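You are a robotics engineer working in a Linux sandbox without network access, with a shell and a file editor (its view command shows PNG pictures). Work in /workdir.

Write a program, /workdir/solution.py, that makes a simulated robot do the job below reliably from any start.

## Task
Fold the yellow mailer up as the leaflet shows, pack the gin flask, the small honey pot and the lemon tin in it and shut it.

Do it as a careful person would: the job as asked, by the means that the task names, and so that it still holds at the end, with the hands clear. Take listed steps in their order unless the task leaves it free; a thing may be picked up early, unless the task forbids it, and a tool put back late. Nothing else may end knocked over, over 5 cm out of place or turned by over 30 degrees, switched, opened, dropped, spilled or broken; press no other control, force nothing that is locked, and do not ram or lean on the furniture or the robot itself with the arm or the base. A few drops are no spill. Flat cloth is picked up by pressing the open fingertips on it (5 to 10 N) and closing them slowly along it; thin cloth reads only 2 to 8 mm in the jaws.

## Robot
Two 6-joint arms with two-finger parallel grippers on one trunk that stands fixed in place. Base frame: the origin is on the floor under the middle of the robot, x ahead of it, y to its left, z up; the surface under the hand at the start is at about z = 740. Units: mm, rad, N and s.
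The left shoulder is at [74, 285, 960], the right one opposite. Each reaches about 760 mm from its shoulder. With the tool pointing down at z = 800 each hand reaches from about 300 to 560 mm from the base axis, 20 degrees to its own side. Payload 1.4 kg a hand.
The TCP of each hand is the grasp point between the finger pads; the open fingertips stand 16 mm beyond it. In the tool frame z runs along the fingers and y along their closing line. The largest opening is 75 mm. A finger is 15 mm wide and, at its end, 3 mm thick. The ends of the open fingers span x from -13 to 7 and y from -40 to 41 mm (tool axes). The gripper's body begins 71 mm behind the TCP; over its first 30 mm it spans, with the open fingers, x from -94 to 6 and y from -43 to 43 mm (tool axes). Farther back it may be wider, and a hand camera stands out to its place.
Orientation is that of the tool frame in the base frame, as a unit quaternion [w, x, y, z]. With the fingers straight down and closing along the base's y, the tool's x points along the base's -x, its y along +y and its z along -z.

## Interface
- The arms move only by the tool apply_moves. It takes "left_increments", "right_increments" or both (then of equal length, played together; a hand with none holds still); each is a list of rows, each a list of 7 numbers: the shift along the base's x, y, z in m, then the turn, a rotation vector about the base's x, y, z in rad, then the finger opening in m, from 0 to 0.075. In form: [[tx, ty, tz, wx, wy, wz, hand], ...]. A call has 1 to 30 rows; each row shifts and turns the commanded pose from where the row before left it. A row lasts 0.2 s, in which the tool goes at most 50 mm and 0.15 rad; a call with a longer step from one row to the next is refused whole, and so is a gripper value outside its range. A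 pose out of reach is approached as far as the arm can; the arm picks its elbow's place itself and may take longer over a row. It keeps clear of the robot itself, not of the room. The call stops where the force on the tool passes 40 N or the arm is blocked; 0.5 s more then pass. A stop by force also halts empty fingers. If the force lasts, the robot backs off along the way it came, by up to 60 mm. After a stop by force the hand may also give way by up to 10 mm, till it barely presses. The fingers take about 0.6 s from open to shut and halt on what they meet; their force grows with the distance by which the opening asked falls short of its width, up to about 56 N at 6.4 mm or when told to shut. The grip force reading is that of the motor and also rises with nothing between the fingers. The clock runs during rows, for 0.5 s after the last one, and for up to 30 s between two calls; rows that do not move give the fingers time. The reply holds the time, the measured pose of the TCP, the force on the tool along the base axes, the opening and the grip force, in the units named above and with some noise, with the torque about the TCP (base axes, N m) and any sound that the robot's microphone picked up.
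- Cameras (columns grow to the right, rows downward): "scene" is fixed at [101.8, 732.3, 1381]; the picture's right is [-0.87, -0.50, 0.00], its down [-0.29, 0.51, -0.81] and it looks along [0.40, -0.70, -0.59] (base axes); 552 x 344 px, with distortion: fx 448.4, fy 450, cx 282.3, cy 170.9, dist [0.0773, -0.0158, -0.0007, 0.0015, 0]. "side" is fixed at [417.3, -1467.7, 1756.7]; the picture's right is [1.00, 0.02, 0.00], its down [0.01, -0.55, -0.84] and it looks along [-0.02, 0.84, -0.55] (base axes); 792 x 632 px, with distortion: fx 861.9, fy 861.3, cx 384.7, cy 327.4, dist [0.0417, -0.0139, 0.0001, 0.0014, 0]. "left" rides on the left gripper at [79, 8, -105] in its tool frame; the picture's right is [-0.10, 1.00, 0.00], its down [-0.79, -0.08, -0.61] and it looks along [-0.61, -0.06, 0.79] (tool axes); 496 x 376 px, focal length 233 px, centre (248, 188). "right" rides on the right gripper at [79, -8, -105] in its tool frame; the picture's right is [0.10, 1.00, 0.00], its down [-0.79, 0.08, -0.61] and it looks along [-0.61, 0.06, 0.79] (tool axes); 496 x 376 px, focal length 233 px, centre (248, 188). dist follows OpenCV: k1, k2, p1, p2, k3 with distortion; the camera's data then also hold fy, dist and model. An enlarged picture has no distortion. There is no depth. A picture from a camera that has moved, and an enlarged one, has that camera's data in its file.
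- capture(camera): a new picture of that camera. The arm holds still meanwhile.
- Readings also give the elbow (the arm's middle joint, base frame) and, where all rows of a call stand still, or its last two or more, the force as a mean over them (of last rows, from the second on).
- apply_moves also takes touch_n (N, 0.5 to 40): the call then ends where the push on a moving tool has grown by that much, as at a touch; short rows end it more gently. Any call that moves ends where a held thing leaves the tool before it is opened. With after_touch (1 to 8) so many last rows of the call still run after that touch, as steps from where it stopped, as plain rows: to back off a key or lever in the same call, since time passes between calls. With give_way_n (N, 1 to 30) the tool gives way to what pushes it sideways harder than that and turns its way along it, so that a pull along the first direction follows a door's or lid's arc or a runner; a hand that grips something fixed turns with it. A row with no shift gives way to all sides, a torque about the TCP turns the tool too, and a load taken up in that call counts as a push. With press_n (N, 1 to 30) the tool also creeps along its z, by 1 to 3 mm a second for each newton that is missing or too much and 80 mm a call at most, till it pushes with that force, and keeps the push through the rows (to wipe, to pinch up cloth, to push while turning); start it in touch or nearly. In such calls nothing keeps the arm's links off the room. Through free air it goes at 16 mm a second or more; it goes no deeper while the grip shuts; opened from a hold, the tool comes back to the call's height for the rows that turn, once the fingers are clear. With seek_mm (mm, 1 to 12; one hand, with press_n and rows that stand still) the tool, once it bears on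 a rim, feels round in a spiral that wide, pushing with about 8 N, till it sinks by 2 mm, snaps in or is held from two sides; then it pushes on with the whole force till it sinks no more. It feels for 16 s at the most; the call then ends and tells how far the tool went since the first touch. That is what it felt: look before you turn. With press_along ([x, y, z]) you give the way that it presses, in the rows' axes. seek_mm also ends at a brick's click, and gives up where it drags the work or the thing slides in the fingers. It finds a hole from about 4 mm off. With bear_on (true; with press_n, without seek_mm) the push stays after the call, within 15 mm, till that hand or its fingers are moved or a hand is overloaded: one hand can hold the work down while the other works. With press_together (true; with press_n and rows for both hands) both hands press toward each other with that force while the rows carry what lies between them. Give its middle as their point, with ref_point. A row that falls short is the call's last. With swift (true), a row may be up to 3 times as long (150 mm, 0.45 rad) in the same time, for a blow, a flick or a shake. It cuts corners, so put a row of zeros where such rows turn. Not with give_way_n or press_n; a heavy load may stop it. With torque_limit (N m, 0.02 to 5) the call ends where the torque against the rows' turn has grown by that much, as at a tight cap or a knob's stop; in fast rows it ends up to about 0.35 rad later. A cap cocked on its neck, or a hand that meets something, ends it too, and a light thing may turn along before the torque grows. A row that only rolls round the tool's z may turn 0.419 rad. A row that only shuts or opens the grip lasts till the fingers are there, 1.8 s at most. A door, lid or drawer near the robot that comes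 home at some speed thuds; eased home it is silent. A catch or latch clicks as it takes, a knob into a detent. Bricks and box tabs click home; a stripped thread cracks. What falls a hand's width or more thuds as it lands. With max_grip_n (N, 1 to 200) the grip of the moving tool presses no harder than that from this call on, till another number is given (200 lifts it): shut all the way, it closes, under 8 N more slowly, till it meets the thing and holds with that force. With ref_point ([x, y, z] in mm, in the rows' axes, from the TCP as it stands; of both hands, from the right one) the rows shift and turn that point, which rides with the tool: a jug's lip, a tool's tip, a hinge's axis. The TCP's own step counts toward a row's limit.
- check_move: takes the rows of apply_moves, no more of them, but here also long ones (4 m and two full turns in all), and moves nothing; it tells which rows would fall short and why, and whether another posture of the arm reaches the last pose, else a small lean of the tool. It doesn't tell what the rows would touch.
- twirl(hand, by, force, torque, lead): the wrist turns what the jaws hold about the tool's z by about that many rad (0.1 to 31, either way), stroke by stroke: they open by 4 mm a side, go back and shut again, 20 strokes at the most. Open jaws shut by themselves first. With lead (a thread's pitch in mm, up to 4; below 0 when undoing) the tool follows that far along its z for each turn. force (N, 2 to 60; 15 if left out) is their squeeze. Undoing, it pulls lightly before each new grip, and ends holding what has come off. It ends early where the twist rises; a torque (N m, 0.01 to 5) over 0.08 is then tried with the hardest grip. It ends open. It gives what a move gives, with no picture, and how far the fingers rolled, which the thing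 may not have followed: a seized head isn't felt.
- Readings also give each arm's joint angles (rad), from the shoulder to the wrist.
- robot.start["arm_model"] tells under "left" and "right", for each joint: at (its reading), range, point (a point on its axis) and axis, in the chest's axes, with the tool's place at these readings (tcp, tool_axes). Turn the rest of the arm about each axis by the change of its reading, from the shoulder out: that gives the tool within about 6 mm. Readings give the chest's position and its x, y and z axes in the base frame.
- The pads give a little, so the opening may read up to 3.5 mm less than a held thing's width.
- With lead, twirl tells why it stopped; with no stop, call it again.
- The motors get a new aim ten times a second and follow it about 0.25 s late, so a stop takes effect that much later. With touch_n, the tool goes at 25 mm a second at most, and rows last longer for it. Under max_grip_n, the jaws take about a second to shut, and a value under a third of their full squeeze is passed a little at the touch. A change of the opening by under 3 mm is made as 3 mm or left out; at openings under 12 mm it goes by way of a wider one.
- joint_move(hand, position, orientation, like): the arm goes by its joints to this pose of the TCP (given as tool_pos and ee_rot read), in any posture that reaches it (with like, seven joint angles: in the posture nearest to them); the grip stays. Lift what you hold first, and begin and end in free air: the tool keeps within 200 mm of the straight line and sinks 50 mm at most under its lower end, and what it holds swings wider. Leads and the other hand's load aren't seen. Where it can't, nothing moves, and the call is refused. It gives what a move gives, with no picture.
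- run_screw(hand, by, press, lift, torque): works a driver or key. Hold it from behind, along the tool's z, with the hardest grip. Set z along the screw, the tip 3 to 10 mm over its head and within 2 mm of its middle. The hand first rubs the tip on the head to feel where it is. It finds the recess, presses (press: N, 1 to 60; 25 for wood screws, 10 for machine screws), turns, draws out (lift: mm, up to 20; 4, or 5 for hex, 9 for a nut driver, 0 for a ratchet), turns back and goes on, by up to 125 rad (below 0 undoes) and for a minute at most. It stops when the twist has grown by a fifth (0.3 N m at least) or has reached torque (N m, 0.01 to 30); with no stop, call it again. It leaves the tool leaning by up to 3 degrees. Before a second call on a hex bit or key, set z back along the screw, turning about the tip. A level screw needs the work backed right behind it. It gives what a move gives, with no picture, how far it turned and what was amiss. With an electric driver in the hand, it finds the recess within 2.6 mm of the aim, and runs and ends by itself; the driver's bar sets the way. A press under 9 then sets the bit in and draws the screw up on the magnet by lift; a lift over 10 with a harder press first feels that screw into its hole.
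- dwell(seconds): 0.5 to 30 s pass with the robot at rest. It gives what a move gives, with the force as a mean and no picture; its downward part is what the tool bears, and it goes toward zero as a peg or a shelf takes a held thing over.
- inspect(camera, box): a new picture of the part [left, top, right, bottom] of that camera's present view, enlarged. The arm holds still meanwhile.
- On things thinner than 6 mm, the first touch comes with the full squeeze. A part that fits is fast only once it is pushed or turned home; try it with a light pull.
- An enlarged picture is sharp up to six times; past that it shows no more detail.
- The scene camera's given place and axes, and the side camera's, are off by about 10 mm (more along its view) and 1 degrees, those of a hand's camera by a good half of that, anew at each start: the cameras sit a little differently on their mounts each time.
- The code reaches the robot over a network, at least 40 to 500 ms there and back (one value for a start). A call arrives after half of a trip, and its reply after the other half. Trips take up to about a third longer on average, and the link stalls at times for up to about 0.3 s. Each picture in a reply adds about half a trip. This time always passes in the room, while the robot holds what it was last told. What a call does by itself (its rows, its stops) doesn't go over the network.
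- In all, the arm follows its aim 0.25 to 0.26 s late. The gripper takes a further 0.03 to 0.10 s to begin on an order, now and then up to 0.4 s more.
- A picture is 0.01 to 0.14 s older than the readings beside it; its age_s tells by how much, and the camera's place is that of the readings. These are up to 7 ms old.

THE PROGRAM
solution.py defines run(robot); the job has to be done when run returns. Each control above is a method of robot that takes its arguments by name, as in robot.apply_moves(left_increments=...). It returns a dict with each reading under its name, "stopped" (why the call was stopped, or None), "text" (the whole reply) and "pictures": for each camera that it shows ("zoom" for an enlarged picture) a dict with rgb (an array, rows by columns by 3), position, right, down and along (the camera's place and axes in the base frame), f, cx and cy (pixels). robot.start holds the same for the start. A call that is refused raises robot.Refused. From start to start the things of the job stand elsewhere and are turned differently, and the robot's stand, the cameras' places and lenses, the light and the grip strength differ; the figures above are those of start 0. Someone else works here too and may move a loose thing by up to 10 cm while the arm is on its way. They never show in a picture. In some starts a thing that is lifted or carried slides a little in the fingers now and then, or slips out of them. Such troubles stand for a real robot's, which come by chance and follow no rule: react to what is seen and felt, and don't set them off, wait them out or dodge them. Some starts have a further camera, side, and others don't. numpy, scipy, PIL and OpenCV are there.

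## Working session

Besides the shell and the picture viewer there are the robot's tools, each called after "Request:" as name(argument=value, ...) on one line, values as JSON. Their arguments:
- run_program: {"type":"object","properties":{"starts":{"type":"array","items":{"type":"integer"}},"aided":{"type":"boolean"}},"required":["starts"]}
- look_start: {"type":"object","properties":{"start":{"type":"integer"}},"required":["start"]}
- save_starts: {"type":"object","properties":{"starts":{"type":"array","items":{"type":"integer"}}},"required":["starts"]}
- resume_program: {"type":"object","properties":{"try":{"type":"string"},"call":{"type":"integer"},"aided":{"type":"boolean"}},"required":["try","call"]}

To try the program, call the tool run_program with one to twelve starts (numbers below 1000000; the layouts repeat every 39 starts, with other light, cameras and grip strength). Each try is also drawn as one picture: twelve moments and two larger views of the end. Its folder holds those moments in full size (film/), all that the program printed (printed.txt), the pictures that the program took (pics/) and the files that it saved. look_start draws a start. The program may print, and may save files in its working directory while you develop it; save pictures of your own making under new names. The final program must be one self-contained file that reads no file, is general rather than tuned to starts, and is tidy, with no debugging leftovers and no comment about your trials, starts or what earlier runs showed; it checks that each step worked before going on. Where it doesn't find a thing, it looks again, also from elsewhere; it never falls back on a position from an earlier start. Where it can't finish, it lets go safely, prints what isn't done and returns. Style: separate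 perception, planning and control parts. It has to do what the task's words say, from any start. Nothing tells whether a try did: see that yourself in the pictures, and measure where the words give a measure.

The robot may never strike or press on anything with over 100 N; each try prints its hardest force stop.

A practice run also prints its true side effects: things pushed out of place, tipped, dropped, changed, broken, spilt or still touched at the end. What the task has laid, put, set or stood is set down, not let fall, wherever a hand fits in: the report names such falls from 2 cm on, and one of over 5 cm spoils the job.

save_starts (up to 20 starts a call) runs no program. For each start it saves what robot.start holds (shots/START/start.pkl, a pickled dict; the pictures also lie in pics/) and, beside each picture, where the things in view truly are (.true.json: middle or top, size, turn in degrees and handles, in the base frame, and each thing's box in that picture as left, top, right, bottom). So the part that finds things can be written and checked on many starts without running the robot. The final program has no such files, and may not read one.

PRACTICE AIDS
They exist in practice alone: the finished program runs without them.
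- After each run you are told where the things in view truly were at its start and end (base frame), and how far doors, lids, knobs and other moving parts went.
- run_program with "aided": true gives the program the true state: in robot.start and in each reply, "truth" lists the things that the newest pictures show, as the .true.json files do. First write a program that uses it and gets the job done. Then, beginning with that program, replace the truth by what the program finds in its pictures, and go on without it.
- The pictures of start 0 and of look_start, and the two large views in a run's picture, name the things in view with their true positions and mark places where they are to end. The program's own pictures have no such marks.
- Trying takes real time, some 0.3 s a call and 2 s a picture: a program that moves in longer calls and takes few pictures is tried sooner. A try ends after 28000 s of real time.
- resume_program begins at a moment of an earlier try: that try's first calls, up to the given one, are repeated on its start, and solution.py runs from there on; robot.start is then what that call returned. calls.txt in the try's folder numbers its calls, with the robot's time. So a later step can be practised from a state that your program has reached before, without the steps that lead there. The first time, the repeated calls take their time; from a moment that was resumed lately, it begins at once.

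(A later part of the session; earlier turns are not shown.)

Request:
run_program(starts=[207,208,209,210,211,212,213,214,215,216,217,218], aided=true)

```text
start 207: the program ran to its end; ended at 1591 s after 650 calls; force stops 1, the hardest at 40 N; side effects: none; picture: runs/160_start207/film.png
truly, at the start (base frame, mm): yellow mailer middle [394.0, 69.0, 741.0], turned -101.0 degrees; gin flask middle [431.0, 491.0, 751.0], turned -18.0 degrees; yellow mailer inside top [398.0, 69.0, 743.0], turned -101.0 degrees; small honey pot middle [466.0, -341.0, 756.0], turned 50.0 degrees; lemon tin middle [426.0, -219.0, 749.0], turned -16.0 degrees; yellow mailer left front ear middle [335.0, 196.0, 741.0], turned to -0.0 degrees (shut 90.0, open 0.0); yellow mailer left outer wall middle [417.0, 190.0, 741.0], turned to -0.0 degrees (shut 90.0, open 0.0); yellow mailer left wall top middle [423.0, 222.0, 741.0], turned to 0.0 degrees (shut 90.0, open 0.0); yellow mailer front wall middle [313.0, 85.0, 741.0], turned to -0.0 degrees (shut 90.0, open 0.0); yellow mailer left inner wall middle [429.0, 253.0, 741.0], turned to 0.0 degrees (shut 90.0, open 0.0); yellow mailer left back ear middle [495.0, 166.0, 741.0], turned to 0.0 degrees (shut 90.0, open 0.0); yellow mailer back wall middle [476.0, 54.0, 741.0], turned to -0.0 degrees (shut 90.0, open 0.0); yellow mailer right inner wall middle [360.0, -114.0, 741.0], turned to 0.0 degrees (shut 90.0, open 0.0); yellow mailer right wall top middle [366.0, -83.0, 741.0], turned to 0.0 degrees (shut 90.0, open 0.0); yellow mailer right outer wall middle [372.0, -51.0, 741.0], turned to -0.0 degrees (shut 90.0, open 0.0); yellow mailer right front ear middle [293.0, -27.0, 741.0], turned to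 -0.0 degrees (shut 90.0, open 0.0)
truly, at the end (base frame, mm): yellow mailer middle [407.0, -11.0, 741.0], turned -90.0 degrees; gin flask middle [431.0, 3.0, 754.0], turned -179.0 degrees; small honey pot middle [382.0, 25.0, 759.0], turned 35.0 degrees; lemon tin middle [394.0, -60.0, 752.0], turned -31.0 degrees; yellow mailer left wall top middle [408.0, 79.0, 800.0], turned to 82.2 degrees (shut 90.0, open 0.0); yellow mailer right wall top middle [406.0, -101.0, 800.0], turned to 82.0 degrees (shut 90.0, open 0.0); yellow mailer left front ear middle [377.0, 79.0, 769.0], turned to 89.5 degrees (shut 90.0, open 0.0); yellow mailer left lid wing middle [408.0, 70.0, 776.0], turned to 93.4 degrees (shut 90.0, open 0.0); yellow mailer left outer wall middle [408.0, 82.0, 771.0], turned to 89.6 degrees (shut 90.0, open 0.0); yellow mailer left inner wall middle [408.0, 75.0, 772.0], turned to 97.0 degrees (shut 90.0, open 0.0); yellow mailer right lid wing middle [407.0, -92.0, 776.0], turned to 92.0 degrees (shut 90.0, open 0.0); yellow mailer right outer wall middle [406.0, -105.0, 771.0], turned to 89.6 degrees (shut 90.0, open 0.0); yellow mailer right inner wall middle [406.0, -97.0, 772.0], turned to 97.2 degrees (shut 90.0, open 0.0); yellow mailer left back ear middle [438.0, 79.0, 769.0], turned to 89.5 degrees (shut 90.0, open 0.0); yellow mailer lid middle [407.0, -11.0, 797.0], turned to 91.3 degrees (shut 90.0, open 0.0); yellow mailer front wall middle [353.0, -11.0, 770.0], turned to 89.2 degrees (shut 90.0, open 0.0)
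truly, parts that move: yellow mailer left front ear turns from 90 (shut) to 0 (open) degrees: -0 at the start, -0 to 172 on the way, 89.5 at the end; yellow mailer left outer wall turns from 90 (shut) to 0 (open) degrees: -0 at the start, -0 to 90.5 on the way, 89.6 at the end; yellow mailer left wall top turns from 90 (shut) to 0 (open) degrees: 0 at the start, 0 to 98.6 on the way, 82.2 at the end; yellow mailer front wall turns from 90 (shut) to 0 (open) degrees: -0 at the start, -0 to 92.5 on the way, 89.2 at the end; yellow mailer left inner wall turns from 90 (shut) to 0 (open) degrees: 0 at the start, 0 to 105.9 on the way, 97 at the end; yellow mailer left back ear turns from 90 (shut) to 0 (open) degrees: 0 at the start, 0 to 172 on the way, 89.5 at the end; yellow mailer back wall turns from 90 (shut) to 0 (open) degrees: -0 at the start, -0.4 to 91.3 on the way, 91.2 at the end; yellow mailer right inner wall turns from 90 (shut) to 0 (open) degrees: 0 at the start, 0 to 105.2 on the way, 97.2 at the end

start 208: the program ran to its end; ended at 1561 s after 709 calls; force stops 0; side effects: none; picture: runs/160_start208/film.png
truly, at the start (base frame, mm): yellow mailer middle [453.0, -29.0, 741.0], turned -73.0 degrees; gin flask middle [423.0, 276.0, 751.0], turned -70.0 degrees; yellow mailer inside top [457.0, -28.0, 743.0], turned -73.0 degrees; small honey pot middle [348.0, -233.0, 756.0], turned 45.0 degrees; lemon tin middle [485.0, -360.0, 749.0], turned 51.0 degrees; yellow mailer left front ear middle [343.0, 56.0, 741.0], turned to -0.0 degrees (shut 90.0, open 0.0); yellow mailer right front ear middle [408.0, -162.0, 741.0], turned to -0.0 degrees (shut 90.0, open 0.0); yellow mailer front wall middle [374.0, -53.0, 741.0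], turned to 0.0 degrees (shut 90.0, open 0.0); yellow mailer left outer wall middle [418.0, 88.0, 741.0], turned to -0.0 degrees (shut 90.0, open 0.0); yellow mailer left wall top middle [409.0, 119.0, 741.0], turned to 0.0 degrees (shut 90.0, open 0.0); yellow mailer left inner wall middle [400.0, 149.0, 741.0], turned to 0.0 degrees (shut 90.0, open 0.0); yellow mailer right outer wall middle [489.0, -147.0, 741.0], turned to -0.0 degrees (shut 90.0, open 0.0); yellow mailer right wall top middle [498.0, -178.0, 741.0], turned to 0.0 degrees (shut 90.0, open 0.0); yellow mailer right inner wall middle [507.0, -208.0, 741.0], turned to 0.0 degrees (shut 90.0, open 0.0); yellow mailer left back ear middle [499.0, 103.0, 741.0], turned to 0.0 degrees (shut 90.0, open 0.0); yellow mailer back wall middle [533.0, -5.0, 741.0], turned to -0.0 degrees (shut 90.0, open 0.0)
truly, at the end (base frame, mm): yellow mailer middle [417.0, -7.0, 741.0], turned -91.0 degrees; gin flask middle [440.0, 6.0, 754.0], turned 179.0 degrees; yellow mailer inside top [421.0, -7.0, 743.0], turned -91.0 degrees; yellow mailer right wall top middle [415.0, -97.0, 800.0], turned to 82.1 degrees (shut 90.0, open 0.0); yellow mailer left wall top middle [419.0, 83.0, 800.0], turned to 80.4 degrees (shut 90.0, open 0.0); yellow mailer left front ear middle [388.0, 84.0, 769.0], turned to 89.5 degrees (shut 90.0, open 0.0); yellow mailer right lid wing middle [416.0, -88.0, 776.0], turned to 92.6 degrees (shut 90.0, open 0.0); yellow mailer right outer wall middle [415.0, -100.0, 771.0], turned to 89.6 degrees (shut 90.0, open 0.0); yellow mailer left lid wing middle [419.0, 74.0, 776.0], turned to 93.7 degrees (shut 90.0, open 0.0); yellow mailer left outer wall middle [419.0, 87.0, 771.0], turned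 to 89.6 degrees (shut 90.0, open 0.0); yellow mailer right inner wall middle [416.0, -93.0, 772.0], turned to 97.1 degrees (shut 90.0, open 0.0); yellow mailer left inner wall middle [419.0, 79.0, 772.0], turned to 98.8 degrees (shut 90.0, open 0.0); yellow mailer right back ear middle [445.0, -98.0, 769.0], turned to 89.5 degrees (shut 90.0, open 0.0); yellow mailer left back ear middle [448.0, 83.0, 769.0], turned to 89.5 degrees (shut 90.0, open 0.0); yellow mailer lid middle [417.0, -7.0, 797.0], turned to 91.3 degrees (shut 90.0, open 0.0); yellow mailer front wall middle [363.0, -6.0, 770.0], turned to 89.2 degrees (shut 90.0, open 0.0)
truly, parts that move: yellow mailer left front ear turns from 90 (shut) to 0 (open) degrees: -0 at the start, -0 to 172 on the way, 89.5 at the end; yellow mailer right front ear turns from 90 (shut) to 0 (open) degrees: -0 at the start, -0 to 172 on the way, 89.5 at the end; yellow mailer front wall turns from 90 (shut) to 0 (open) degrees: 0 at the start, -0.6 to 92.5 on the way, 89.2 at the end; yellow mailer left outer wall turns from 90 (shut) to 0 (open) degrees: -0 at the start, -0 to 90.6 on the way, 89.6 at the end; yellow mailer left wall top turns from 90 (shut) to 0 (open) degrees: 0 at the start, 0 to 98.3 on the way, 80.4 at the end; yellow mailer left inner wall turns from 90 (shut) to 0 (open) degrees: 0 at the start, 0 to 112.2 on the way, 98.8 at the end; yellow mailer right outer wall turns from 90 (shut) to 0 (open) degrees: -0 at the start, -0 to 90.5 on the way, 89.6 at the end; yellow mailer right wall top turns from 90 (shut) to 0 (open) degrees: 0 at the start, 0 to 98.6 on the way, 82.1 at the end

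start 209: the program ran to its end; ended at 1699 s after 683 calls; force stops 0; side effects: none; picture: runs/160_start209/film.png
truly, at the start (base frame, mm): yellow mailer middle [306.0, -25.0, 741.0], turned -75.0 degrees; gin flask middle [389.0, 431.0, 751.0], turned -43.0 degrees; yellow mailer inside top [310.0, -24.0, 743.0], turned -75.0 degrees; small honey pot middle [284.0, -232.0, 756.0], turned -120.0 degrees; lemon tin middle [599.0, -106.0, 749.0], turned 99.0 degrees; yellow mailer left back ear middle [356.0, 105.0, 741.0], turned to 0.0 degrees (shut 90.0, open 0.0); yellow mailer left lid wing middle [439.0, 116.0, 741.0], turned to 0.0 degrees (shut 90.0, open 0.0); yellow mailer left wall top middle [267.0, 124.0, 741.0], turned to 0.0 degrees (shut 90.0, open 0.0); yellow mailer left inner wall middle [259.0, 155.0, 741.0], turned to 0.0 degrees (shut 90.0, open 0.0); yellow mailer left outer wall middle [275.0, 93.0, 741.0], turned to -0.0 degrees (shut 90.0, open 0.0); yellow mailer front wall middle [226.0, -46.0, 741.0], turned to 0.0 degrees (shut 90.0, open 0.0); yellow mailer back wall middle [386.0, -4.0, 741.0], turned to -0.0 degrees (shut 90.0, open 0.0); yellow mailer right front ear middle [256.0, -156.0, 741.0], turned to -0.0 degrees (shut 90.0, open 0.0); yellow mailer lid middle [465.0, 16.0, 741.0], turned to -0.0 degrees (shut 90.0, open 0.0); yellow mailer right outer wall middle [337.0, -144.0, 741.0], turned to -0.0 degrees (shut 90.0, open 0.0); yellow mailer left front ear middle [198.0, 64.0, 741.0], turned to -0.0 degrees (shut 90.0, open 0.0)
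truly, at the end (base frame, mm): yellow mailer middle [424.0, 3.0, 741.0], turned -87.0 degrees; gin flask middle [447.0, 20.0, 754.0], turned -177.0 degrees; yellow mailer inside top [428.0, 3.0, 743.0], turned -87.0 degrees; small honey pot middle [398.0, 39.0, 759.0], turned -165.0 degrees; lemon tin middle [412.0, -41.0, 752.0], turned 85.0 degrees; yellow mailer left wall top middle [420.0, 93.0, 800.0], turned to 80.6 degrees (shut 90.0, open 0.0); yellow mailer right wall top middle [428.0, -87.0, 800.0], turned to 81.6 degrees (shut 90.0, open 0.0); yellow mailer left front ear middle [390.0, 92.0, 769.0], turned to 89.5 degrees (shut 90.0, open 0.0); yellow mailer right front ear middle [398.0, -88.0, 769.0], turned to 89.5 degrees (shut 90.0, open 0.0); yellow mailer left lid wing middle [422.0, 84.0, 776.0], turned to 92.6 degrees (shut 90.0, open 0.0); yellow mailer left outer wall middle [420.0, 96.0, 771.0], turned to 89.6 degrees (shut 90.0, open 0.0); yellow mailer left inner wall middle [421.0, 89.0, 772.0], turned to 98.6 degrees (shut 90.0, open 0.0); yellow mailer right lid wing middle [429.0, -78.0, 776.0], turned to 91.0 degrees (shut 90.0, open 0.0); yellow mailer right outer wall middle [429.0, -90.0, 771.0], turned to 89.6 degrees (shut 90.0, open 0.0); yellow mailer right inner wall middle [428.0, -83.0, 772.0], turned to 97.6 degrees (shut 90.0, open 0.0); yellow mailer left back ear middle [450.0, 94.0, 769.0], turned to 89.5 degrees (shut 90.0, open 0.0)
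truly, parts that move: yellow mailer left back ear turns from 90 (shut) to 0 (open) degrees: 0 at the start, 0 to 172 on the way, 89.5 at the end; yellow mailer left lid wing turns from 90 (shut) to 0 (open) degrees: 0 at the start, -1.5 to 172 on the way, 92.6 at the end; yellow mailer left wall top turns from 90 (shut) to 0 (open) degrees: 0 at the start, 0 to 98.7 on the way, 80.6 at the end; yellow mailer left inner wall turns from 90 (shut) to 0 (open) degrees: 0 at the start, 0 to 112.2 on the way, 98.6 at the end; yellow mailer left outer wall turns from 90 (shut) to 0 (open) degrees: -0 at the start, -0 to 90.5 on the way, 89.6 at the end; yellow mailer front wall turns from 90 (shut) to 0 (open) degrees: 0 at the start, -0.2 to 92.5 on the way, 89.3 at the end; yellow mailer back wall turns from 90 (shut) to 0 (open) degrees: -0 at the start, -0.3 to 91.3 on the way, 91.1 at the end; yellow mailer right front ear turns from 90 (shut) to 0 (open) degrees: -0 at the start, -0 to 172 on the way, 89.5 at the end

start 210: the program ran to its end; ended at 1519 s after 672 calls; force stops 0; side effects: none; picture: runs/160_start210/film.png
truly, at the start (base frame, mm): yellow mailer middle [337.0, 66.0, 741.0], turned -115.0 degrees; gin flask middle [336.0, 398.0, 751.0], turned 106.0 degrees; yellow mailer inside top [341.0, 64.0, 743.0], turned -115.0 degrees; small honey pot middle [316.0, -317.0, 756.0], turned 111.0 degrees; lemon tin middle [388.0, -194.0, 749.0], turned 87.0 degrees; yellow mailer right back ear middle [362.0, -72.0, 741.0], turned to 0.0 degrees (shut 90.0, open 0.0); yellow mailer right lid wing middle [442.0, -98.0, 741.0], turned to 0.0 degrees (shut 90.0, open 0.0); yellow mailer right inner wall middle [257.0, -103.0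, 741.0], turned to 0.0 degrees (shut 90.0, open 0.0); yellow mailer right wall top middle [271.0, -74.0, 741.0], turned to 0.0 degrees (shut 90.0, open 0.0); yellow mailer right outer wall middle [284.0, -45.0, 741.0], turned to -0.0 degrees (shut 90.0, open 0.0); yellow mailer front wall middle [262.0, 101.0, 741.0], turned to 0.0 degrees (shut 90.0, open 0.0); yellow mailer left front ear middle [312.0, 203.0, 741.0], turned to -0.0 degrees (shut 90.0, open 0.0); yellow mailer left outer wall middle [390.0, 176.0, 741.0], turned to -0.0 degrees (shut 90.0, open 0.0); yellow mailer back wall middle [412.0, 30.0, 741.0], turned to -0.0 degrees (shut 90.0, open 0.0); yellow mailer lid middle [486.0, -5.0, 741.0], turned to -0.0 degrees (shut 90.0, open 0.0); yellow mailer left wall top middle [403.0, 205.0, 741.0], turned to 0.0 degrees (shut 90.0, open 0.0)
truly, at the end (base frame, mm): yellow mailer middle [414.0, 18.0, 741.0], turned -90.0 degrees; gin flask middle [433.0, 2.0, 754.0], turned -2.0 degrees; small honey pot middle [385.0, -17.0, 759.0], turned 64.0 degrees; yellow mailer left wall top middle [414.0, 109.0, 800.0], turned to 82.1 degrees (shut 90.0, open 0.0); yellow mailer right wall top middle [415.0, -72.0, 800.0], turned to 81.1 degrees (shut 90.0, open 0.0); yellow mailer left front ear middle [383.0, 108.0, 769.0], turned to 89.5 degrees (shut 90.0, open 0.0); yellow mailer right front ear middle [384.0, -72.0, 769.0], turned to 89.5 degrees (shut 90.0, open 0.0); yellow mailer left lid wing middle [414.0, 99.0, 776.0], turned to 92.8 degrees (shut 90.0, open 0.0); yellow mailer right lid wing middle [415.0, -63.0, 776.0], turned to 91.4 degrees (shut 90.0, open 0.0); yellow mailer left outer wall middle [414.0, 112.0, 771.0], turned to 89.6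 degrees (shut 90.0, open 0.0); yellow mailer right outer wall middle [415.0, -75.0, 771.0], turned to 89.6 degrees (shut 90.0, open 0.0); yellow mailer left inner wall middle [414.0, 105.0, 772.0], turned to 97.1 degrees (shut 90.0, open 0.0); yellow mailer right inner wall middle [415.0, -68.0, 772.0], turned to 98.1 degrees (shut 90.0, open 0.0); yellow mailer left back ear middle [443.0, 109.0, 769.0], turned to 89.5 degrees (shut 90.0, open 0.0); yellow mailer lid middle [415.0, 18.0, 797.0], turned to 91.2 degrees (shut 90.0, open 0.0); yellow mailer front wall middle [360.0, 18.0, 770.0], turned to 89.2 degrees (shut 90.0, open 0.0)
truly, parts that move: yellow mailer right back ear turns from 90 (shut) to 0 (open) degrees: 0 at the start, 0 to 172 on the way, 89.5 at the end; yellow mailer right lid wing turns from 90 (shut) to 0 (open) degrees: 0 at the start, -1.3 to 172 on the way, 91.4 at the end; yellow mailer right inner wall turns from 90 (shut) to 0 (open) degrees: 0 at the start, 0 to 110.6 on the way, 98.1 at the end; yellow mailer right wall top turns from 90 (shut) to 0 (open) degrees: 0 at the start, 0 to 98.6 on the way, 81.1 at the end; yellow mailer right outer wall turns from 90 (shut) to 0 (open) degrees: -0 at the start, -0 to 90.6 on the way, 89.6 at the end; yellow mailer front wall turns from 90 (shut) to 0 (open) degrees: 0 at the start, 0 to 92.6 on the way, 89.2 at the end; yellow mailer left front ear turns from 90 (shut) to 0 (open) degrees: -0 at the start, -0 to 172 on the way, 89.5 at the end; yellow mailer left outer wall turns from 90 (shut) to 0 (open) degrees: -0 at the start, -0.1 to 90.5 on the way, 89.6 at the end

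start 211: the program ran to its end; ended at 1469 s after 683 calls; force stops 0; side effects: none; picture: runs/160_start211/film.png
truly, at the start (base frame, mm): yellow mailer middle [415.0, -78.0, 741.0], turned -64.0 degrees; gin flask middle [402.0, 212.0, 751.0], turned 113.0 degrees; yellow mailer inside top [418.0, -76.0, 743.0], turned -64.0 degrees; small honey pot middle [392.0, -304.0, 756.0], turned 156.0 degrees; lemon tin middle [302.0, -422.0, 749.0], turned -156.0 degrees; yellow mailer left front ear middle [292.0, -12.0, 741.0], turned to -0.0 degrees (shut 90.0, open 0.0); yellow mailer left wall top middle [347.0, 61.0, 741.0], turned to 0.0 degrees (shut 90.0, open 0.0); yellow mailer left inner wall middle [333.0, 89.0, 741.0], turned to 0.0 degrees (shut 90.0, open 0.0); yellow mailer left outer wall middle [361.0, 32.0, 741.0], turned to -0.0 degrees (shut 90.0, open 0.0); yellow mailer right front ear middle [391.0, -216.0, 741.0], turned to -0.0 degrees (shut 90.0, open 0.0); yellow mailer front wall middle [340.0, -115.0, 741.0], turned to 0.0 degrees (shut 90.0, open 0.0); yellow mailer left back ear middle [438.0, 60.0, 741.0], turned to 0.0 degrees (shut 90.0, open 0.0); yellow mailer right outer wall middle [469.0, -188.0, 741.0], turned to -0.0 degrees (shut 90.0, open 0.0); yellow mailer right wall top middle [483.0, -217.0, 741.0], turned to 0.0 degrees (shut 90.0, open 0.0); yellow mailer right inner wall middle [497.0, -246.0, 741.0], turned to 0.0 degrees (shut 90.0, open 0.0); yellow mailer back wall middle [489.0, -42.0, 741.0], turned to -0.0 degrees (shut 90.0, open 0.0)
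truly, at the end (base frame, mm): yellow mailer middle [417.0, 5.0, 741.0], turned -90.0 degrees; gin flask middle [438.0, -18.0, 754.0], turned -1.0 degrees; yellow mailer inside top [421.0, 5.0, 743.0], turned -90.0 degrees; small honey pot middle [388.0, -32.0, 759.0], turned 140.0 degrees; lemon tin middle [411.0, 55.0, 752.0], turned -168.0 degrees; yellow mailer left wall top middle [417.0, 95.0, 800.0], turned to 83.8 degrees (shut 90.0, open 0.0); yellow mailer right wall top middle [416.0, -85.0, 800.0], turned to 81.0 degrees (shut 90.0, open 0.0); yellow mailer left front ear middle [386.0, 95.0, 769.0], turned to 89.5 degrees (shut 90.0, open 0.0); yellow mailer right front ear middle [386.0, -85.0, 769.0], turned to 89.5 degrees (shut 90.0, open 0.0); yellow mailer left lid wing middle [418.0, 87.0, 776.0], turned to 89.4 degrees (shut 90.0, open 0.0); yellow mailer left outer wall middle [417.0, 98.0, 771.0], turned to 89.6 degrees (shut 90.0, open 0.0); yellow mailer left inner wall middle [417.0, 91.0, 772.0], turned to 95.5 degrees (shut 90.0, open 0.0); yellow mailer right lid wing middle [417.0, -77.0, 776.0], turned to 91.7 degrees (shut 90.0, open 0.0); yellow mailer right outer wall middle [416.0, -89.0, 771.0], turned to 89.6 degrees (shut 90.0, open 0.0); yellow mailer right inner wall middle [416.0, -82.0, 772.0], turned to 98.2 degrees (shut 90.0, open 0.0); yellow mailer left back ear middle [447.0, 95.0, 769.0], turned to 89.5 degrees (shut 90.0, open 0.0)
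truly, parts that move: yellow mailer left front ear turns from 90 (shut) to 0 (open) degrees: -0 at the start, -0 to 172 on the way, 89.5 at the end; yellow mailer left wall top turns from 90 (shut) to 0 (open) degrees: 0 at the start, 0 to 99.1 on the way, 83.8 at the end; yellow mailer left inner wall turns from 90 (shut) to 0 (open) degrees: 0 at the start, 0 to 100.4 on the way, 95.5 at the end; yellow mailer left outer wall turns from 90 (shut) to 0 (open) degrees: -0 at the start, -0 to 90.4 on the way, 89.6 at the end; yellow mailer right front ear turns from 90 (shut) to 0 (open) degrees: -0 at the start, -0 to 172 on the way, 89.5 at the end; yellow mailer front wall turns from 90 (shut) to 0 (open) degrees: 0 at the start, -0.1 to 92.5 on the way, 89.2 at the end; yellow mailer left back ear turns from 90 (shut) to 0 (open) degrees: 0 at the start, 0 to 172 on the way, 89.5 at the end; yellow mailer right outer wall turns from 90 (shut) to 0 (open) degrees: -0 at the start, -0.1 to 90.5 on the way, 89.6 at the end

start 212: the program ran to its end; ended at 1489 s after 633 calls; force stops 0; side effects: none; picture: runs/160_start212/film.png
truly, at the start (base frame, mm): yellow mailer middle [281.0, 12.0, 741.0], turned -87.0 degrees; gin flask middle [315.0, 422.0, 751.0], turned 54.0 degrees; yellow mailer inside top [285.0, 12.0, 743.0], turned -87.0 degrees; small honey pot middle [459.0, -295.0, 756.0], turned 79.0 degrees; lemon tin middle [512.0, -172.0, 749.0], turned 28.0 degrees; yellow mailer left outer wall middle [276.0, 134.0, 741.0], turned to -0.0 degrees (shut 90.0, open 0.0); yellow mailer left back ear middle [357.0, 129.0, 741.0], turned to 0.0 degrees (shut 90.0, open 0.0); yellow mailer left wall top middle [274.0, 167.0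, 741.0], turned to 0.0 degrees (shut 90.0, open 0.0); yellow mailer left inner wall middle [273.0, 198.0, 741.0], turned to 0.0 degrees (shut 90.0, open 0.0); yellow mailer back wall middle [364.0, 16.0, 741.0], turned to -0.0 degrees (shut 90.0, open 0.0); yellow mailer left front ear middle [194.0, 122.0, 741.0], turned to -0.0 degrees (shut 90.0, open 0.0); yellow mailer left lid wing middle [441.0, 122.0, 741.0], turned to 0.0 degrees (shut 90.0, open 0.0); yellow mailer front wall middle [198.0, 8.0, 741.0], turned to -0.0 degrees (shut 90.0, open 0.0); yellow mailer lid middle [445.0, 19.0, 741.0], turned to -0.0 degrees (shut 90.0, open 0.0); yellow mailer right back ear middle [368.0, -98.0, 741.0], turned to 0.0 degrees (shut 90.0, open 0.0); yellow mailer right outer wall middle [286.0, -110.0, 741.0], turned to -0.0 degrees (shut 90.0, open 0.0)
truly, at the end (base frame, mm): yellow mailer middle [399.0, 21.0, 741.0], turned -89.0 degrees; gin flask middle [419.0, 11.0, 754.0], turned -1.0 degrees; yellow mailer inside top [403.0, 21.0, 743.0], turned -89.0 degrees; small honey pot middle [371.0, -18.0, 759.0], turned 63.0 degrees; lemon tin middle [383.0, 70.0, 752.0], turned 12.0 degrees; yellow mailer left wall top middle [397.0, 111.0, 800.0], turned to 81.3 degrees (shut 90.0, open 0.0); yellow mailer right wall top middle [401.0, -69.0, 800.0], turned to 79.0 degrees (shut 90.0, open 0.0); yellow mailer left front ear middle [366.0, 111.0, 769.0], turned to 89.5 degrees (shut 90.0, open 0.0); yellow mailer right front ear middle [370.0, -70.0, 769.0], turned to 89.5 degrees (shut 90.0, open 0.0); yellow mailer left lid wing middle [398.0, 102.0, 776.0], turned to 92.3 degrees (shut 90.0, open 0.0); yellow mailer left outer wall middle [397.0, 115.0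, 771.0], turned to 89.6 degrees (shut 90.0, open 0.0); yellow mailer right lid wing middle [401.0, -60.0, 776.0], turned to 91.2 degrees (shut 90.0, open 0.0); yellow mailer right outer wall middle [401.0, -72.0, 771.0], turned to 89.6 degrees (shut 90.0, open 0.0); yellow mailer left inner wall middle [397.0, 107.0, 772.0], turned to 97.9 degrees (shut 90.0, open 0.0); yellow mailer right inner wall middle [401.0, -65.0, 772.0], turned to 100.2 degrees (shut 90.0, open 0.0); yellow mailer left back ear middle [427.0, 112.0, 769.0], turned to 89.5 degrees (shut 90.0, open 0.0)
truly, parts that move: yellow mailer left outer wall turns from 90 (shut) to 0 (open) degrees: -0 at the start, -0.1 to 90.6 on the way, 89.6 at the end; yellow mailer left back ear turns from 90 (shut) to 0 (open) degrees: 0 at the start, 0 to 172 on the way, 89.5 at the end; yellow mailer left wall top turns from 90 (shut) to 0 (open) degrees: 0 at the start, 0 to 98.5 on the way, 81.3 at the end; yellow mailer left inner wall turns from 90 (shut) to 0 (open) degrees: 0 at the start, 0 to 112.1 on the way, 97.9 at the end; yellow mailer back wall turns from 90 (shut) to 0 (open) degrees: -0 at the start, -0.3 to 91.3 on the way, 91.2 at the end; yellow mailer left front ear turns from 90 (shut) to 0 (open) degrees: -0 at the start, -0 to 172 on the way, 89.5 at the end; yellow mailer left lid wing turns from 90 (shut) to 0 (open) degrees: 0 at the start, -1.2 to 172 on the way, 92.3 at the end; yellow mailer front wall turns from 90 (shut) to 0 (open) degrees: -0 at the start, -0 to 92.5 on the way, 89.2 at the end

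start 213: the program ran to its end; ended at 1456 s after 645 calls; force stops 0; side effects: none; picture: runs/160_start213/film.png
truly, at the start (base frame, mm): yellow mailer middle [441.0, -104.0, 741.0], turned -85.0 degrees; gin flask middle [408.0, 312.0, 751.0], turned 60.0 degrees; yellow mailer inside top [445.0, -103.0, 743.0], turned -85.0 degrees; small honey pot middle [512.0, -345.0, 756.0], turned 71.0 degrees; lemon tin middle [346.0, -357.0, 749.0], turned 134.0 degrees; yellow mailer left front ear middle [349.0, 2.0, 741.0], turned to -0.0 degrees (shut 90.0, open 0.0); yellow mailer right front ear middle [371.0, -224.0, 741.0], turned to -0.0 degrees (shut 90.0, open 0.0); yellow mailer right wall top middle [456.0, -258.0, 741.0], turned to 0.0 degrees (shut 90.0, open 0.0); yellow mailer right inner wall middle [459.0, -289.0, 741.0], turned to 0.0 degrees (shut 90.0, open 0.0); yellow mailer right outer wall middle [453.0, -226.0, 741.0], turned to -0.0 degrees (shut 90.0, open 0.0); yellow mailer left inner wall middle [423.0, 82.0, 741.0], turned to 0.0 degrees (shut 90.0, open 0.0); yellow mailer left wall top middle [426.0, 51.0, 741.0], turned to 0.0 degrees (shut 90.0, open 0.0); yellow mailer left outer wall middle [429.0, 18.0, 741.0], turned to -0.0 degrees (shut 90.0, open 0.0); yellow mailer front wall middle [359.0, -111.0, 741.0], turned to 0.0 degrees (shut 90.0, open 0.0); yellow mailer right back ear middle [533.0, -209.0, 741.0], turned to 0.0 degrees (shut 90.0, open 0.0); yellow mailer left back ear middle [512.0, 17.0, 741.0], turned to 0.0 degrees (shut 90.0, open 0.0)
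truly, at the end (base frame, mm): yellow mailer middle [415.0, -5.0, 741.0], turned -91.0 degrees; gin flask middle [436.0, -23.0, 754.0], turned -2.0 degrees; yellow mailer inside top [419.0, -5.0, 743.0], turned -91.0 degrees; small honey pot middle [386.0, -41.0, 759.0], turned 54.0 degrees; yellow mailer left wall top middle [416.0, 85.0, 800.0], turned to 82.3 degrees (shut 90.0, open 0.0); yellow mailer right wall top middle [414.0, -96.0, 800.0], turned to 80.9 degrees (shut 90.0, open 0.0); yellow mailer left front ear middle [385.0, 85.0, 769.0], turned to 89.5 degrees (shut 90.0, open 0.0); yellow mailer left lid wing middle [417.0, 76.0, 776.0], turned to 92.7 degrees (shut 90.0, open 0.0); yellow mailer left outer wall middle [416.0, 88.0, 771.0], turned to 89.6 degrees (shut 90.0, open 0.0); yellow mailer right lid wing middle [414.0, -86.0, 776.0], turned to 92.7 degrees (shut 90.0, open 0.0); yellow mailer right outer wall middle [414.0, -99.0, 771.0], turned to 89.6 degrees (shut 90.0, open 0.0); yellow mailer left inner wall middle [416.0, 81.0, 772.0], turned to 96.9 degrees (shut 90.0, open 0.0); yellow mailer right inner wall middle [414.0, -92.0, 772.0], turned to 98.3 degrees (shut 90.0, open 0.0); yellow mailer left back ear middle [446.0, 84.0, 769.0], turned to 89.5 degrees (shut 90.0, open 0.0); yellow mailer right back ear middle [443.0, -96.0, 769.0], turned to 89.5 degrees (shut 90.0, open 0.0); yellow mailer lid middle [415.0, -5.0, 797.0], turned to 91.2 degrees (shut 90.0, open 0.0)
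truly, parts that move: yellow mailer left front ear turns from 90 (shut) to 0 (open) degrees: -0 at the start, -0 to 172 on the way, 89.5 at the end; yellow mailer right front ear turns from 90 (shut) to 0 (open) degrees: -0 at the start, -0 to 172 on the way, 89.5 at the end; yellow mailer right wall top turns from 90 (shut) to 0 (open) degrees: 0 at the start, 0 to 98.9 on the way, 80.9 at the end; yellow mailer right inner wall turns from 90 (shut) to 0 (open) degrees: 0 at the start, 0 to 113 on the way, 98.3 at the end; yellow mailer right outer wall turns from 90 (shut) to 0 (open) degrees: -0 at the start, -0 to 90.5 on the way, 89.6 at the end; yellow mailer left inner wall turns from 90 (shut) to 0 (open) degrees: 0 at the start, 0 to 112 on the way, 96.9 at the end; yellow mailer left wall top turns from 90 (shut) to 0 (open) degrees: 0 at the start, 0 to 99.1 on the way, 82.3 at the end; yellow mailer left outer wall turns from 90 (shut) to 0 (open) degrees: -0 at the start, -0.1 to 90.5 on the way, 89.6 at the end

start 214: the program ran to its end; ended at 1557 s after 657 calls; force stops 0; side effects: none; picture: runs/160_start214/film.png
truly, at the start (base frame, mm): yellow mailer middle [440.0, 28.0, 741.0], turned 144.0 degrees; gin flask middle [418.0, 396.0, 751.0], turned -13.0 degrees; yellow mailer inside top [438.0, 24.0, 743.0], turned 144.0 degrees; small honey pot middle [588.0, -256.0, 756.0], turned 159.0 degrees; lemon tin middle [471.0, -347.0, 749.0], turned 143.0 degrees; yellow mailer right inner wall middle [288.0, 136.0, 741.0], turned to 0.0 degrees (shut 90.0, open 0.0); yellow mailer right wall top middle [314.0, 118.0, 741.0], turned to 0.0 degrees (shut 90.0, open 0.0); yellow mailer right outer wall middle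 [341.0, 99.0, 741.0], turned to -0.0 degrees (shut 90.0, open 0.0); yellow mailer right front ear middle [395.0, 160.0, 741.0], turned to -0.0 degrees (shut 90.0, open 0.0); yellow mailer right back ear middle [300.0, 28.0, 741.0], turned to 0.0 degrees (shut 90.0, open 0.0); yellow mailer lid middle [344.0, -106.0, 741.0], turned to -0.0 degrees (shut 90.0, open 0.0); yellow mailer tuck flap middle [299.0, -169.0, 741.0], turned to -0.0 degrees (shut 90.0, open 0.0); yellow mailer right lid wing middle [260.0, -46.0, 741.0], turned to 0.0 degrees (shut 90.0, open 0.0); yellow mailer back wall middle [391.0, -40.0, 741.0], turned to -0.0 degrees (shut 90.0, open 0.0); yellow mailer left lid wing middle [427.0, -167.0, 741.0], turned to 0.0 degrees (shut 90.0, open 0.0); yellow mailer front wall middle [488.0, 95.0, 741.0], turned to 0.0 degrees (shut 90.0, open 0.0)
truly, at the end (base frame, mm): yellow mailer middle [426.0, -13.0, 741.0], turned -94.0 degrees; gin flask middle [448.0, 2.0, 754.0], turned 177.0 degrees; yellow mailer inside top [430.0, -13.0, 743.0], turned -94.0 degrees; small honey pot middle [402.0, 23.0, 759.0], turned 52.0 degrees; lemon tin middle [412.0, -64.0, 752.0], turned 126.0 degrees; yellow mailer left wall top middle [433.0, 77.0, 800.0], turned to 81.1 degrees (shut 90.0, open 0.0); yellow mailer right wall top middle [420.0, -103.0, 800.0], turned to 81.8 degrees (shut 90.0, open 0.0); yellow mailer left front ear middle [402.0, 79.0, 769.0], turned to 89.5 degrees (shut 90.0, open 0.0); yellow mailer right front ear middle [389.0, -101.0, 769.0], turned to 89.5 degrees (shut 90.0, open 0.0); yellow mailer left lid wing middle [433.0, 68.0, 776.0], turned to 92.7 degrees (shut 90.0, open 0.0); yellow mailer left outer wall middle [433.0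, 80.0, 771.0], turned to 89.6 degrees (shut 90.0, open 0.0); yellow mailer right lid wing middle [421.0, -94.0, 776.0], turned to 92.4 degrees (shut 90.0, open 0.0); yellow mailer right outer wall middle [420.0, -106.0, 771.0], turned to 89.6 degrees (shut 90.0, open 0.0); yellow mailer left inner wall middle [432.0, 73.0, 772.0], turned to 98.1 degrees (shut 90.0, open 0.0); yellow mailer right inner wall middle [420.0, -99.0, 772.0], turned to 97.5 degrees (shut 90.0, open 0.0); yellow mailer right back ear middle [450.0, -105.0, 769.0], turned to 89.5 degrees (shut 90.0, open 0.0)
truly, parts that move: yellow mailer right inner wall turns from 90 (shut) to 0 (open) degrees: 0 at the start, 0 to 112.1 on the way, 97.5 at the end; yellow mailer right wall top turns from 90 (shut) to 0 (open) degrees: 0 at the start, 0 to 96.6 on the way, 81.8 at the end; yellow mailer right outer wall turns from 90 (shut) to 0 (open) degrees: -0 at the start, -0 to 90.5 on the way, 89.6 at the end; yellow mailer right front ear turns from 90 (shut) to 0 (open) degrees: -0 at the start, -0 to 172 on the way, 89.5 at the end; yellow mailer right back ear turns from 90 (shut) to 0 (open) degrees: 0 at the start, 0 to 172 on the way, 89.5 at the end; yellow mailer lid turns from 90 (shut) to 0 (open) degrees: -0 at the start, -1.5 to 91.4 on the way, 91.4 at the end; yellow mailer tuck flap turns from 90 (shut) to 0 (open) degrees: -0 at the start, -0 to 117.8 on the way, 88.1 at the end; yellow mailer right lid wing turns from 90 (shut) to 0 (open) degrees: 0 at the start, 0 to 172 on the way, 92.4 at the end

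start 215: the program ran to its end; ended at 1487 s after 662 calls; force stops 0; side effects: none; picture: runs/160_start215/film.png
truly, at the start (base frame, mm): yellow mailer middle [305.0, -70.0, 741.0], turned -106.0 degrees; gin flask middle [368.0, 192.0, 751.0], turned 66.0 degrees; yellow mailer inside top [308.0, -71.0, 743.0], turned -106.0 degrees; small honey pot middle [380.0, -368.0, 756.0], turned 30.0 degrees; lemon tin middle [291.0, -455.0, 749.0], turned -8.0 degrees; yellow mailer left front ear middle [258.0, 62.0, 741.0], turned to -0.0 degrees (shut 90.0, open 0.0); yellow mailer right inner wall middle [252.0, -249.0, 741.0], turned to 0.0 degrees (shut 90.0, open 0.0); yellow mailer right wall top middle [261.0, -218.0, 741.0], turned to 0.0 degrees (shut 90.0, open 0.0); yellow mailer left outer wall middle [339.0, 48.0, 741.0], turned to -0.0 degrees (shut 90.0, open 0.0); yellow mailer left wall top middle [348.0, 79.0, 741.0], turned to 0.0 degrees (shut 90.0, open 0.0); yellow mailer right outer wall middle [270.0, -187.0, 741.0], turned to -0.0 degrees (shut 90.0, open 0.0); yellow mailer right back ear middle [351.0, -202.0, 741.0], turned to 0.0 degrees (shut 90.0, open 0.0); yellow mailer front wall middle [225.0, -46.0, 741.0], turned to 0.0 degrees (shut 90.0, open 0.0); yellow mailer left inner wall middle [357.0, 110.0, 741.0], turned to 0.0 degrees (shut 90.0, open 0.0); yellow mailer left back ear middle [415.0, 16.0, 741.0], turned to 0.0 degrees (shut 90.0, open 0.0); yellow mailer right front ear middle [194.0, -156.0, 741.0], turned to -0.0 degrees (shut 90.0, open 0.0)
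truly, at the end (base frame, mm): yellow mailer middle [414.0, -11.0, 741.0], turned -91.0 degrees; gin flask middle [437.0, -26.0, 754.0], turned -1.0 degrees; yellow mailer inside top [418.0, -12.0, 743.0], turned -91.0 degrees; small honey pot middle [388.0, -47.0, 759.0], turned 14.0 degrees; lemon tin middle [404.0, 39.0, 752.0], turned -25.0 degrees; yellow mailer right wall top middle [412.0, -102.0, 800.0], turned to 79.8 degrees (shut 90.0, open 0.0); yellow mailer left wall top middle [416.0, 79.0, 800.0], turned to 82.3 degrees (shut 90.0, open 0.0); yellow mailer right front ear middle [382.0, -101.0, 769.0], turned to 89.5 degrees (shut 90.0, open 0.0); yellow mailer left front ear middle [385.0, 79.0, 769.0], turned to 89.5 degrees (shut 90.0, open 0.0); yellow mailer right lid wing middle [413.0, -93.0, 776.0], turned to 90.8 degrees (shut 90.0, open 0.0); yellow mailer right outer wall middle [412.0, -105.0, 771.0], turned to 89.6 degrees (shut 90.0, open 0.0); yellow mailer right inner wall middle [412.0, -98.0, 772.0], turned to 99.4 degrees (shut 90.0, open 0.0); yellow mailer left lid wing middle [417.0, 70.0, 776.0], turned to 91.7 degrees (shut 90.0, open 0.0); yellow mailer left outer wall middle [416.0, 82.0, 771.0], turned to 89.6 degrees (shut 90.0, open 0.0); yellow mailer left inner wall middle [416.0, 75.0, 772.0], turned to 96.9 degrees (shut 90.0, open 0.0); yellow mailer right back ear middle [442.0, -102.0, 769.0], turned to 89.5 degrees (shut 90.0, open 0.0)
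truly, parts that move: yellow mailer left front ear turns from 90 (shut) to 0 (open) degrees: -0 at the start, -0 to 172 on the way, 89.5 at the end; yellow mailer right inner wall turns from 90 (shut) to 0 (open) degrees: 0 at the start, 0 to 111.9 on the way, 99.4 at the end; yellow mailer right wall top turns from 90 (shut) to 0 (open) degrees: 0 at the start, 0 to 92.8 on the way, 79.8 at the end; yellow mailer left outer wall turns from 90 (shut) to 0 (open) degrees: -0 at the start, -0 to 90.6 on the way, 89.6 at the end; yellow mailer left wall top turns from 90 (shut) to 0 (open) degrees: 0 at the start, 0 to 98.8 on the way, 82.3 at the end; yellow mailer right outer wall turns from 90 (shut) to 0 (open) degrees: -0 at the start, -0.1 to 90.5 on the way, 89.6 at the end; yellow mailer right back ear turns from 90 (shut) to 0 (open) degrees: 0 at the start, 0 to 172 on the way, 89.5 at the end; yellow mailer front wall turns from 90 (shut) to 0 (open) degrees: 0 at the start, 0 to 92.5 on the way, 89.2 at the end

start 216: the program ran to its end; ended at 1543 s after 625 calls; force stops 0; side effects: none; picture: runs/160_start216/film.png
truly, at the start (base frame, mm): yellow mailer middle [371.0, -103.0, 741.0], turned -77.0 degrees; gin flask middle [439.0, 309.0, 751.0], turned 152.0 degrees; yellow mailer inside top [374.0, -102.0, 743.0], turned -77.0 degrees; small honey pot middle [508.0, -425.0, 756.0], turned 2.0 degrees; lemon tin middle [383.0, -379.0, 749.0], turned 82.0 degrees; yellow mailer left front ear middle [266.0, -10.0, 741.0], turned to -0.0 degrees (shut 90.0, open 0.0); yellow mailer right inner wall middle [411.0, -285.0, 741.0], turned to 0.0 degrees (shut 90.0, open 0.0); yellow mailer right wall top middle [404.0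, -254.0, 741.0], turned to 0.0 degrees (shut 90.0, open 0.0); yellow mailer left wall top middle [337.0, 48.0, 741.0], turned to 0.0 degrees (shut 90.0, open 0.0); yellow mailer left inner wall middle [330.0, 79.0, 741.0], turned to 0.0 degrees (shut 90.0, open 0.0); yellow mailer left outer wall middle [344.0, 17.0, 741.0], turned to -0.0 degrees (shut 90.0, open 0.0); yellow mailer right outer wall middle [397.0, -222.0, 741.0], turned to -0.0 degrees (shut 90.0, open 0.0); yellow mailer right front ear middle [315.0, -231.0, 741.0], turned to -0.0 degrees (shut 90.0, open 0.0); yellow mailer right back ear middle [475.0, -196.0, 741.0], turned to 0.0 degrees (shut 90.0, open 0.0); yellow mailer left back ear middle [426.0, 26.0, 741.0], turned to 0.0 degrees (shut 90.0, open 0.0); yellow mailer front wall middle [290.0, -121.0, 741.0], turned to 0.0 degrees (shut 90.0, open 0.0)
truly, at the end (base frame, mm): yellow mailer middle [416.0, 1.0, 741.0], turned -89.0 degrees; gin flask middle [438.0, -16.0, 754.0], turned 1.0 degrees; yellow mailer inside top [420.0, 1.0, 743.0], turned -89.0 degrees; small honey pot middle [388.0, -33.0, 759.0], turned -15.0 degrees; lemon tin middle [403.0, 51.0, 752.0], turned 67.0 degrees; yellow mailer left wall top middle [414.0, 91.0, 800.0], turned to 81.5 degrees (shut 90.0, open 0.0); yellow mailer right wall top middle [418.0, -89.0, 800.0], turned to 81.1 degrees (shut 90.0, open 0.0); yellow mailer left front ear middle [383.0, 91.0, 769.0], turned to 89.5 degrees (shut 90.0, open 0.0); yellow mailer right front ear middle [387.0, -90.0, 769.0], turned to 89.5 degrees (shut 90.0, open 0.0); yellow mailer left lid wing middle [415.0, 81.0, 776.0], turned to 94.7 degrees (shut 90.0, open 0.0); yellow mailer left outer wall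 middle [414.0, 95.0, 771.0], turned to 89.6 degrees (shut 90.0, open 0.0); yellow mailer left inner wall middle [414.0, 88.0, 772.0], turned to 97.7 degrees (shut 90.0, open 0.0); yellow mailer right lid wing middle [418.0, -80.0, 776.0], turned to 92.4 degrees (shut 90.0, open 0.0); yellow mailer right outer wall middle [418.0, -92.0, 771.0], turned to 89.6 degrees (shut 90.0, open 0.0); yellow mailer right inner wall middle [418.0, -85.0, 772.0], turned to 98.1 degrees (shut 90.0, open 0.0); yellow mailer left back ear middle [444.0, 92.0, 769.0], turned to 89.5 degrees (shut 90.0, open 0.0)
truly, parts that move: yellow mailer left front ear turns from 90 (shut) to 0 (open) degrees: -0 at the start, -0 to 172 on the way, 89.5 at the end; yellow mailer right inner wall turns from 90 (shut) to 0 (open) degrees: 0 at the start, 0 to 108.4 on the way, 98.1 at the end; yellow mailer right wall top turns from 90 (shut) to 0 (open) degrees: 0 at the start, 0 to 98.5 on the way, 81.1 at the end; yellow mailer left wall top turns from 90 (shut) to 0 (open) degrees: 0 at the start, 0 to 97.9 on the way, 81.5 at the end; yellow mailer left inner wall turns from 90 (shut) to 0 (open) degrees: 0 at the start, 0 to 107.5 on the way, 97.7 at the end; yellow mailer left outer wall turns from 90 (shut) to 0 (open) degrees: -0 at the start, -0 to 90.6 on the way, 89.6 at the end; yellow mailer right outer wall turns from 90 (shut) to 0 (open) degrees: -0 at the start, -0 to 90.6 on the way, 89.6 at the end; yellow mailer right front ear turns from 90 (shut) to 0 (open) degrees: -0 at the start, -0 to 172 on the way, 89.5 at the end

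start 217: the program ran to its end; ended at 1542 s after 660 calls; force stops 0; side effects: none; picture: runs/160_start217/film.png
truly, at the start (base frame, mm): yellow mailer middle [405.0, 83.0, 741.0], turned -64.0 degrees; gin flask middle [432.0, 406.0, 751.0], turned 91.0 degrees; yellow mailer inside top [409.0, 85.0, 743.0], turned -64.0 degrees; small honey pot middle [593.0, -43.0, 756.0], turned -107.0 degrees; lemon tin middle [363.0, -242.0, 749.0], turned 29.0 degrees; yellow mailer front wall middle [331.0, 46.0, 741.0], turned to 0.0 degrees (shut 90.0, open 0.0); yellow mailer right front ear middle [382.0, -55.0, 741.0], turned to -0.0 degrees (shut 90.0, open 0.0); yellow mailer left front ear middle [282.0, 149.0, 741.0], turned to -0.0 degrees (shut 90.0, open 0.0); yellow mailer left outer wall middle [351.0, 193.0, 741.0], turned to -0.0 degrees (shut 90.0, open 0.0); yellow mailer left wall top middle [337.0, 222.0, 741.0], turned to 0.0 degrees (shut 90.0, open 0.0); yellow mailer left inner wall middle [323.0, 250.0, 741.0], turned to 0.0 degrees (shut 90.0, open 0.0); yellow mailer right outer wall middle [459.0, -27.0, 741.0], turned to -0.0 degrees (shut 90.0, open 0.0); yellow mailer right wall top middle [473.0, -56.0, 741.0], turned to 0.0 degrees (shut 90.0, open 0.0); yellow mailer left back ear middle [429.0, 221.0, 741.0], turned to 0.0 degrees (shut 90.0, open 0.0); yellow mailer right inner wall middle [487.0, -85.0, 741.0], turned to 0.0 degrees (shut 90.0, open 0.0); yellow mailer back wall middle [480.0, 119.0, 741.0], turned to -0.0 degrees (shut 90.0, open 0.0)
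truly, at the end (base frame, mm): yellow mailer middle [412.0, -13.0, 741.0], turned -95.0 degrees; gin flask middle [433.0, -32.0, 754.0], turned -6.0 degrees; yellow mailer inside top [416.0, -13.0, 743.0], turned -95.0 degrees; small honey pot middle [383.0, -49.0, 759.0], turned -125.0 degrees; lemon tin middle [407.0, 41.0, 752.0], turned -13.0 degrees; yellow mailer right wall top middle [405.0, -103.0, 800.0], turned to 80.7 degrees (shut 90.0, open 0.0); yellow mailer left wall top middle [419.0, 77.0, 800.0], turned to 81.6 degrees (shut 90.0, open 0.0); yellow mailer left front ear middle [389.0, 79.0, 769.0], turned to 89.5 degrees (shut 90.0, open 0.0); yellow mailer right front ear middle [375.0, -100.0, 769.0], turned to 89.5 degrees (shut 90.0, open 0.0); yellow mailer right lid wing middle [406.0, -94.0, 776.0], turned to 91.7 degrees (shut 90.0, open 0.0); yellow mailer right outer wall middle [405.0, -106.0, 771.0], turned to 89.6 degrees (shut 90.0, open 0.0); yellow mailer left lid wing middle [419.0, 68.0, 776.0], turned to 91.9 degrees (shut 90.0, open 0.0); yellow mailer right inner wall middle [405.0, -99.0, 772.0], turned to 98.5 degrees (shut 90.0, open 0.0); yellow mailer left outer wall middle [420.0, 80.0, 771.0], turned to 89.6 degrees (shut 90.0, open 0.0); yellow mailer left inner wall middle [419.0, 73.0, 772.0], turned to 97.6 degrees (shut 90.0, open 0.0); yellow mailer right back ear middle [435.0, -105.0, 769.0], turned to 89.5 degrees (shut 90.0, open 0.0)
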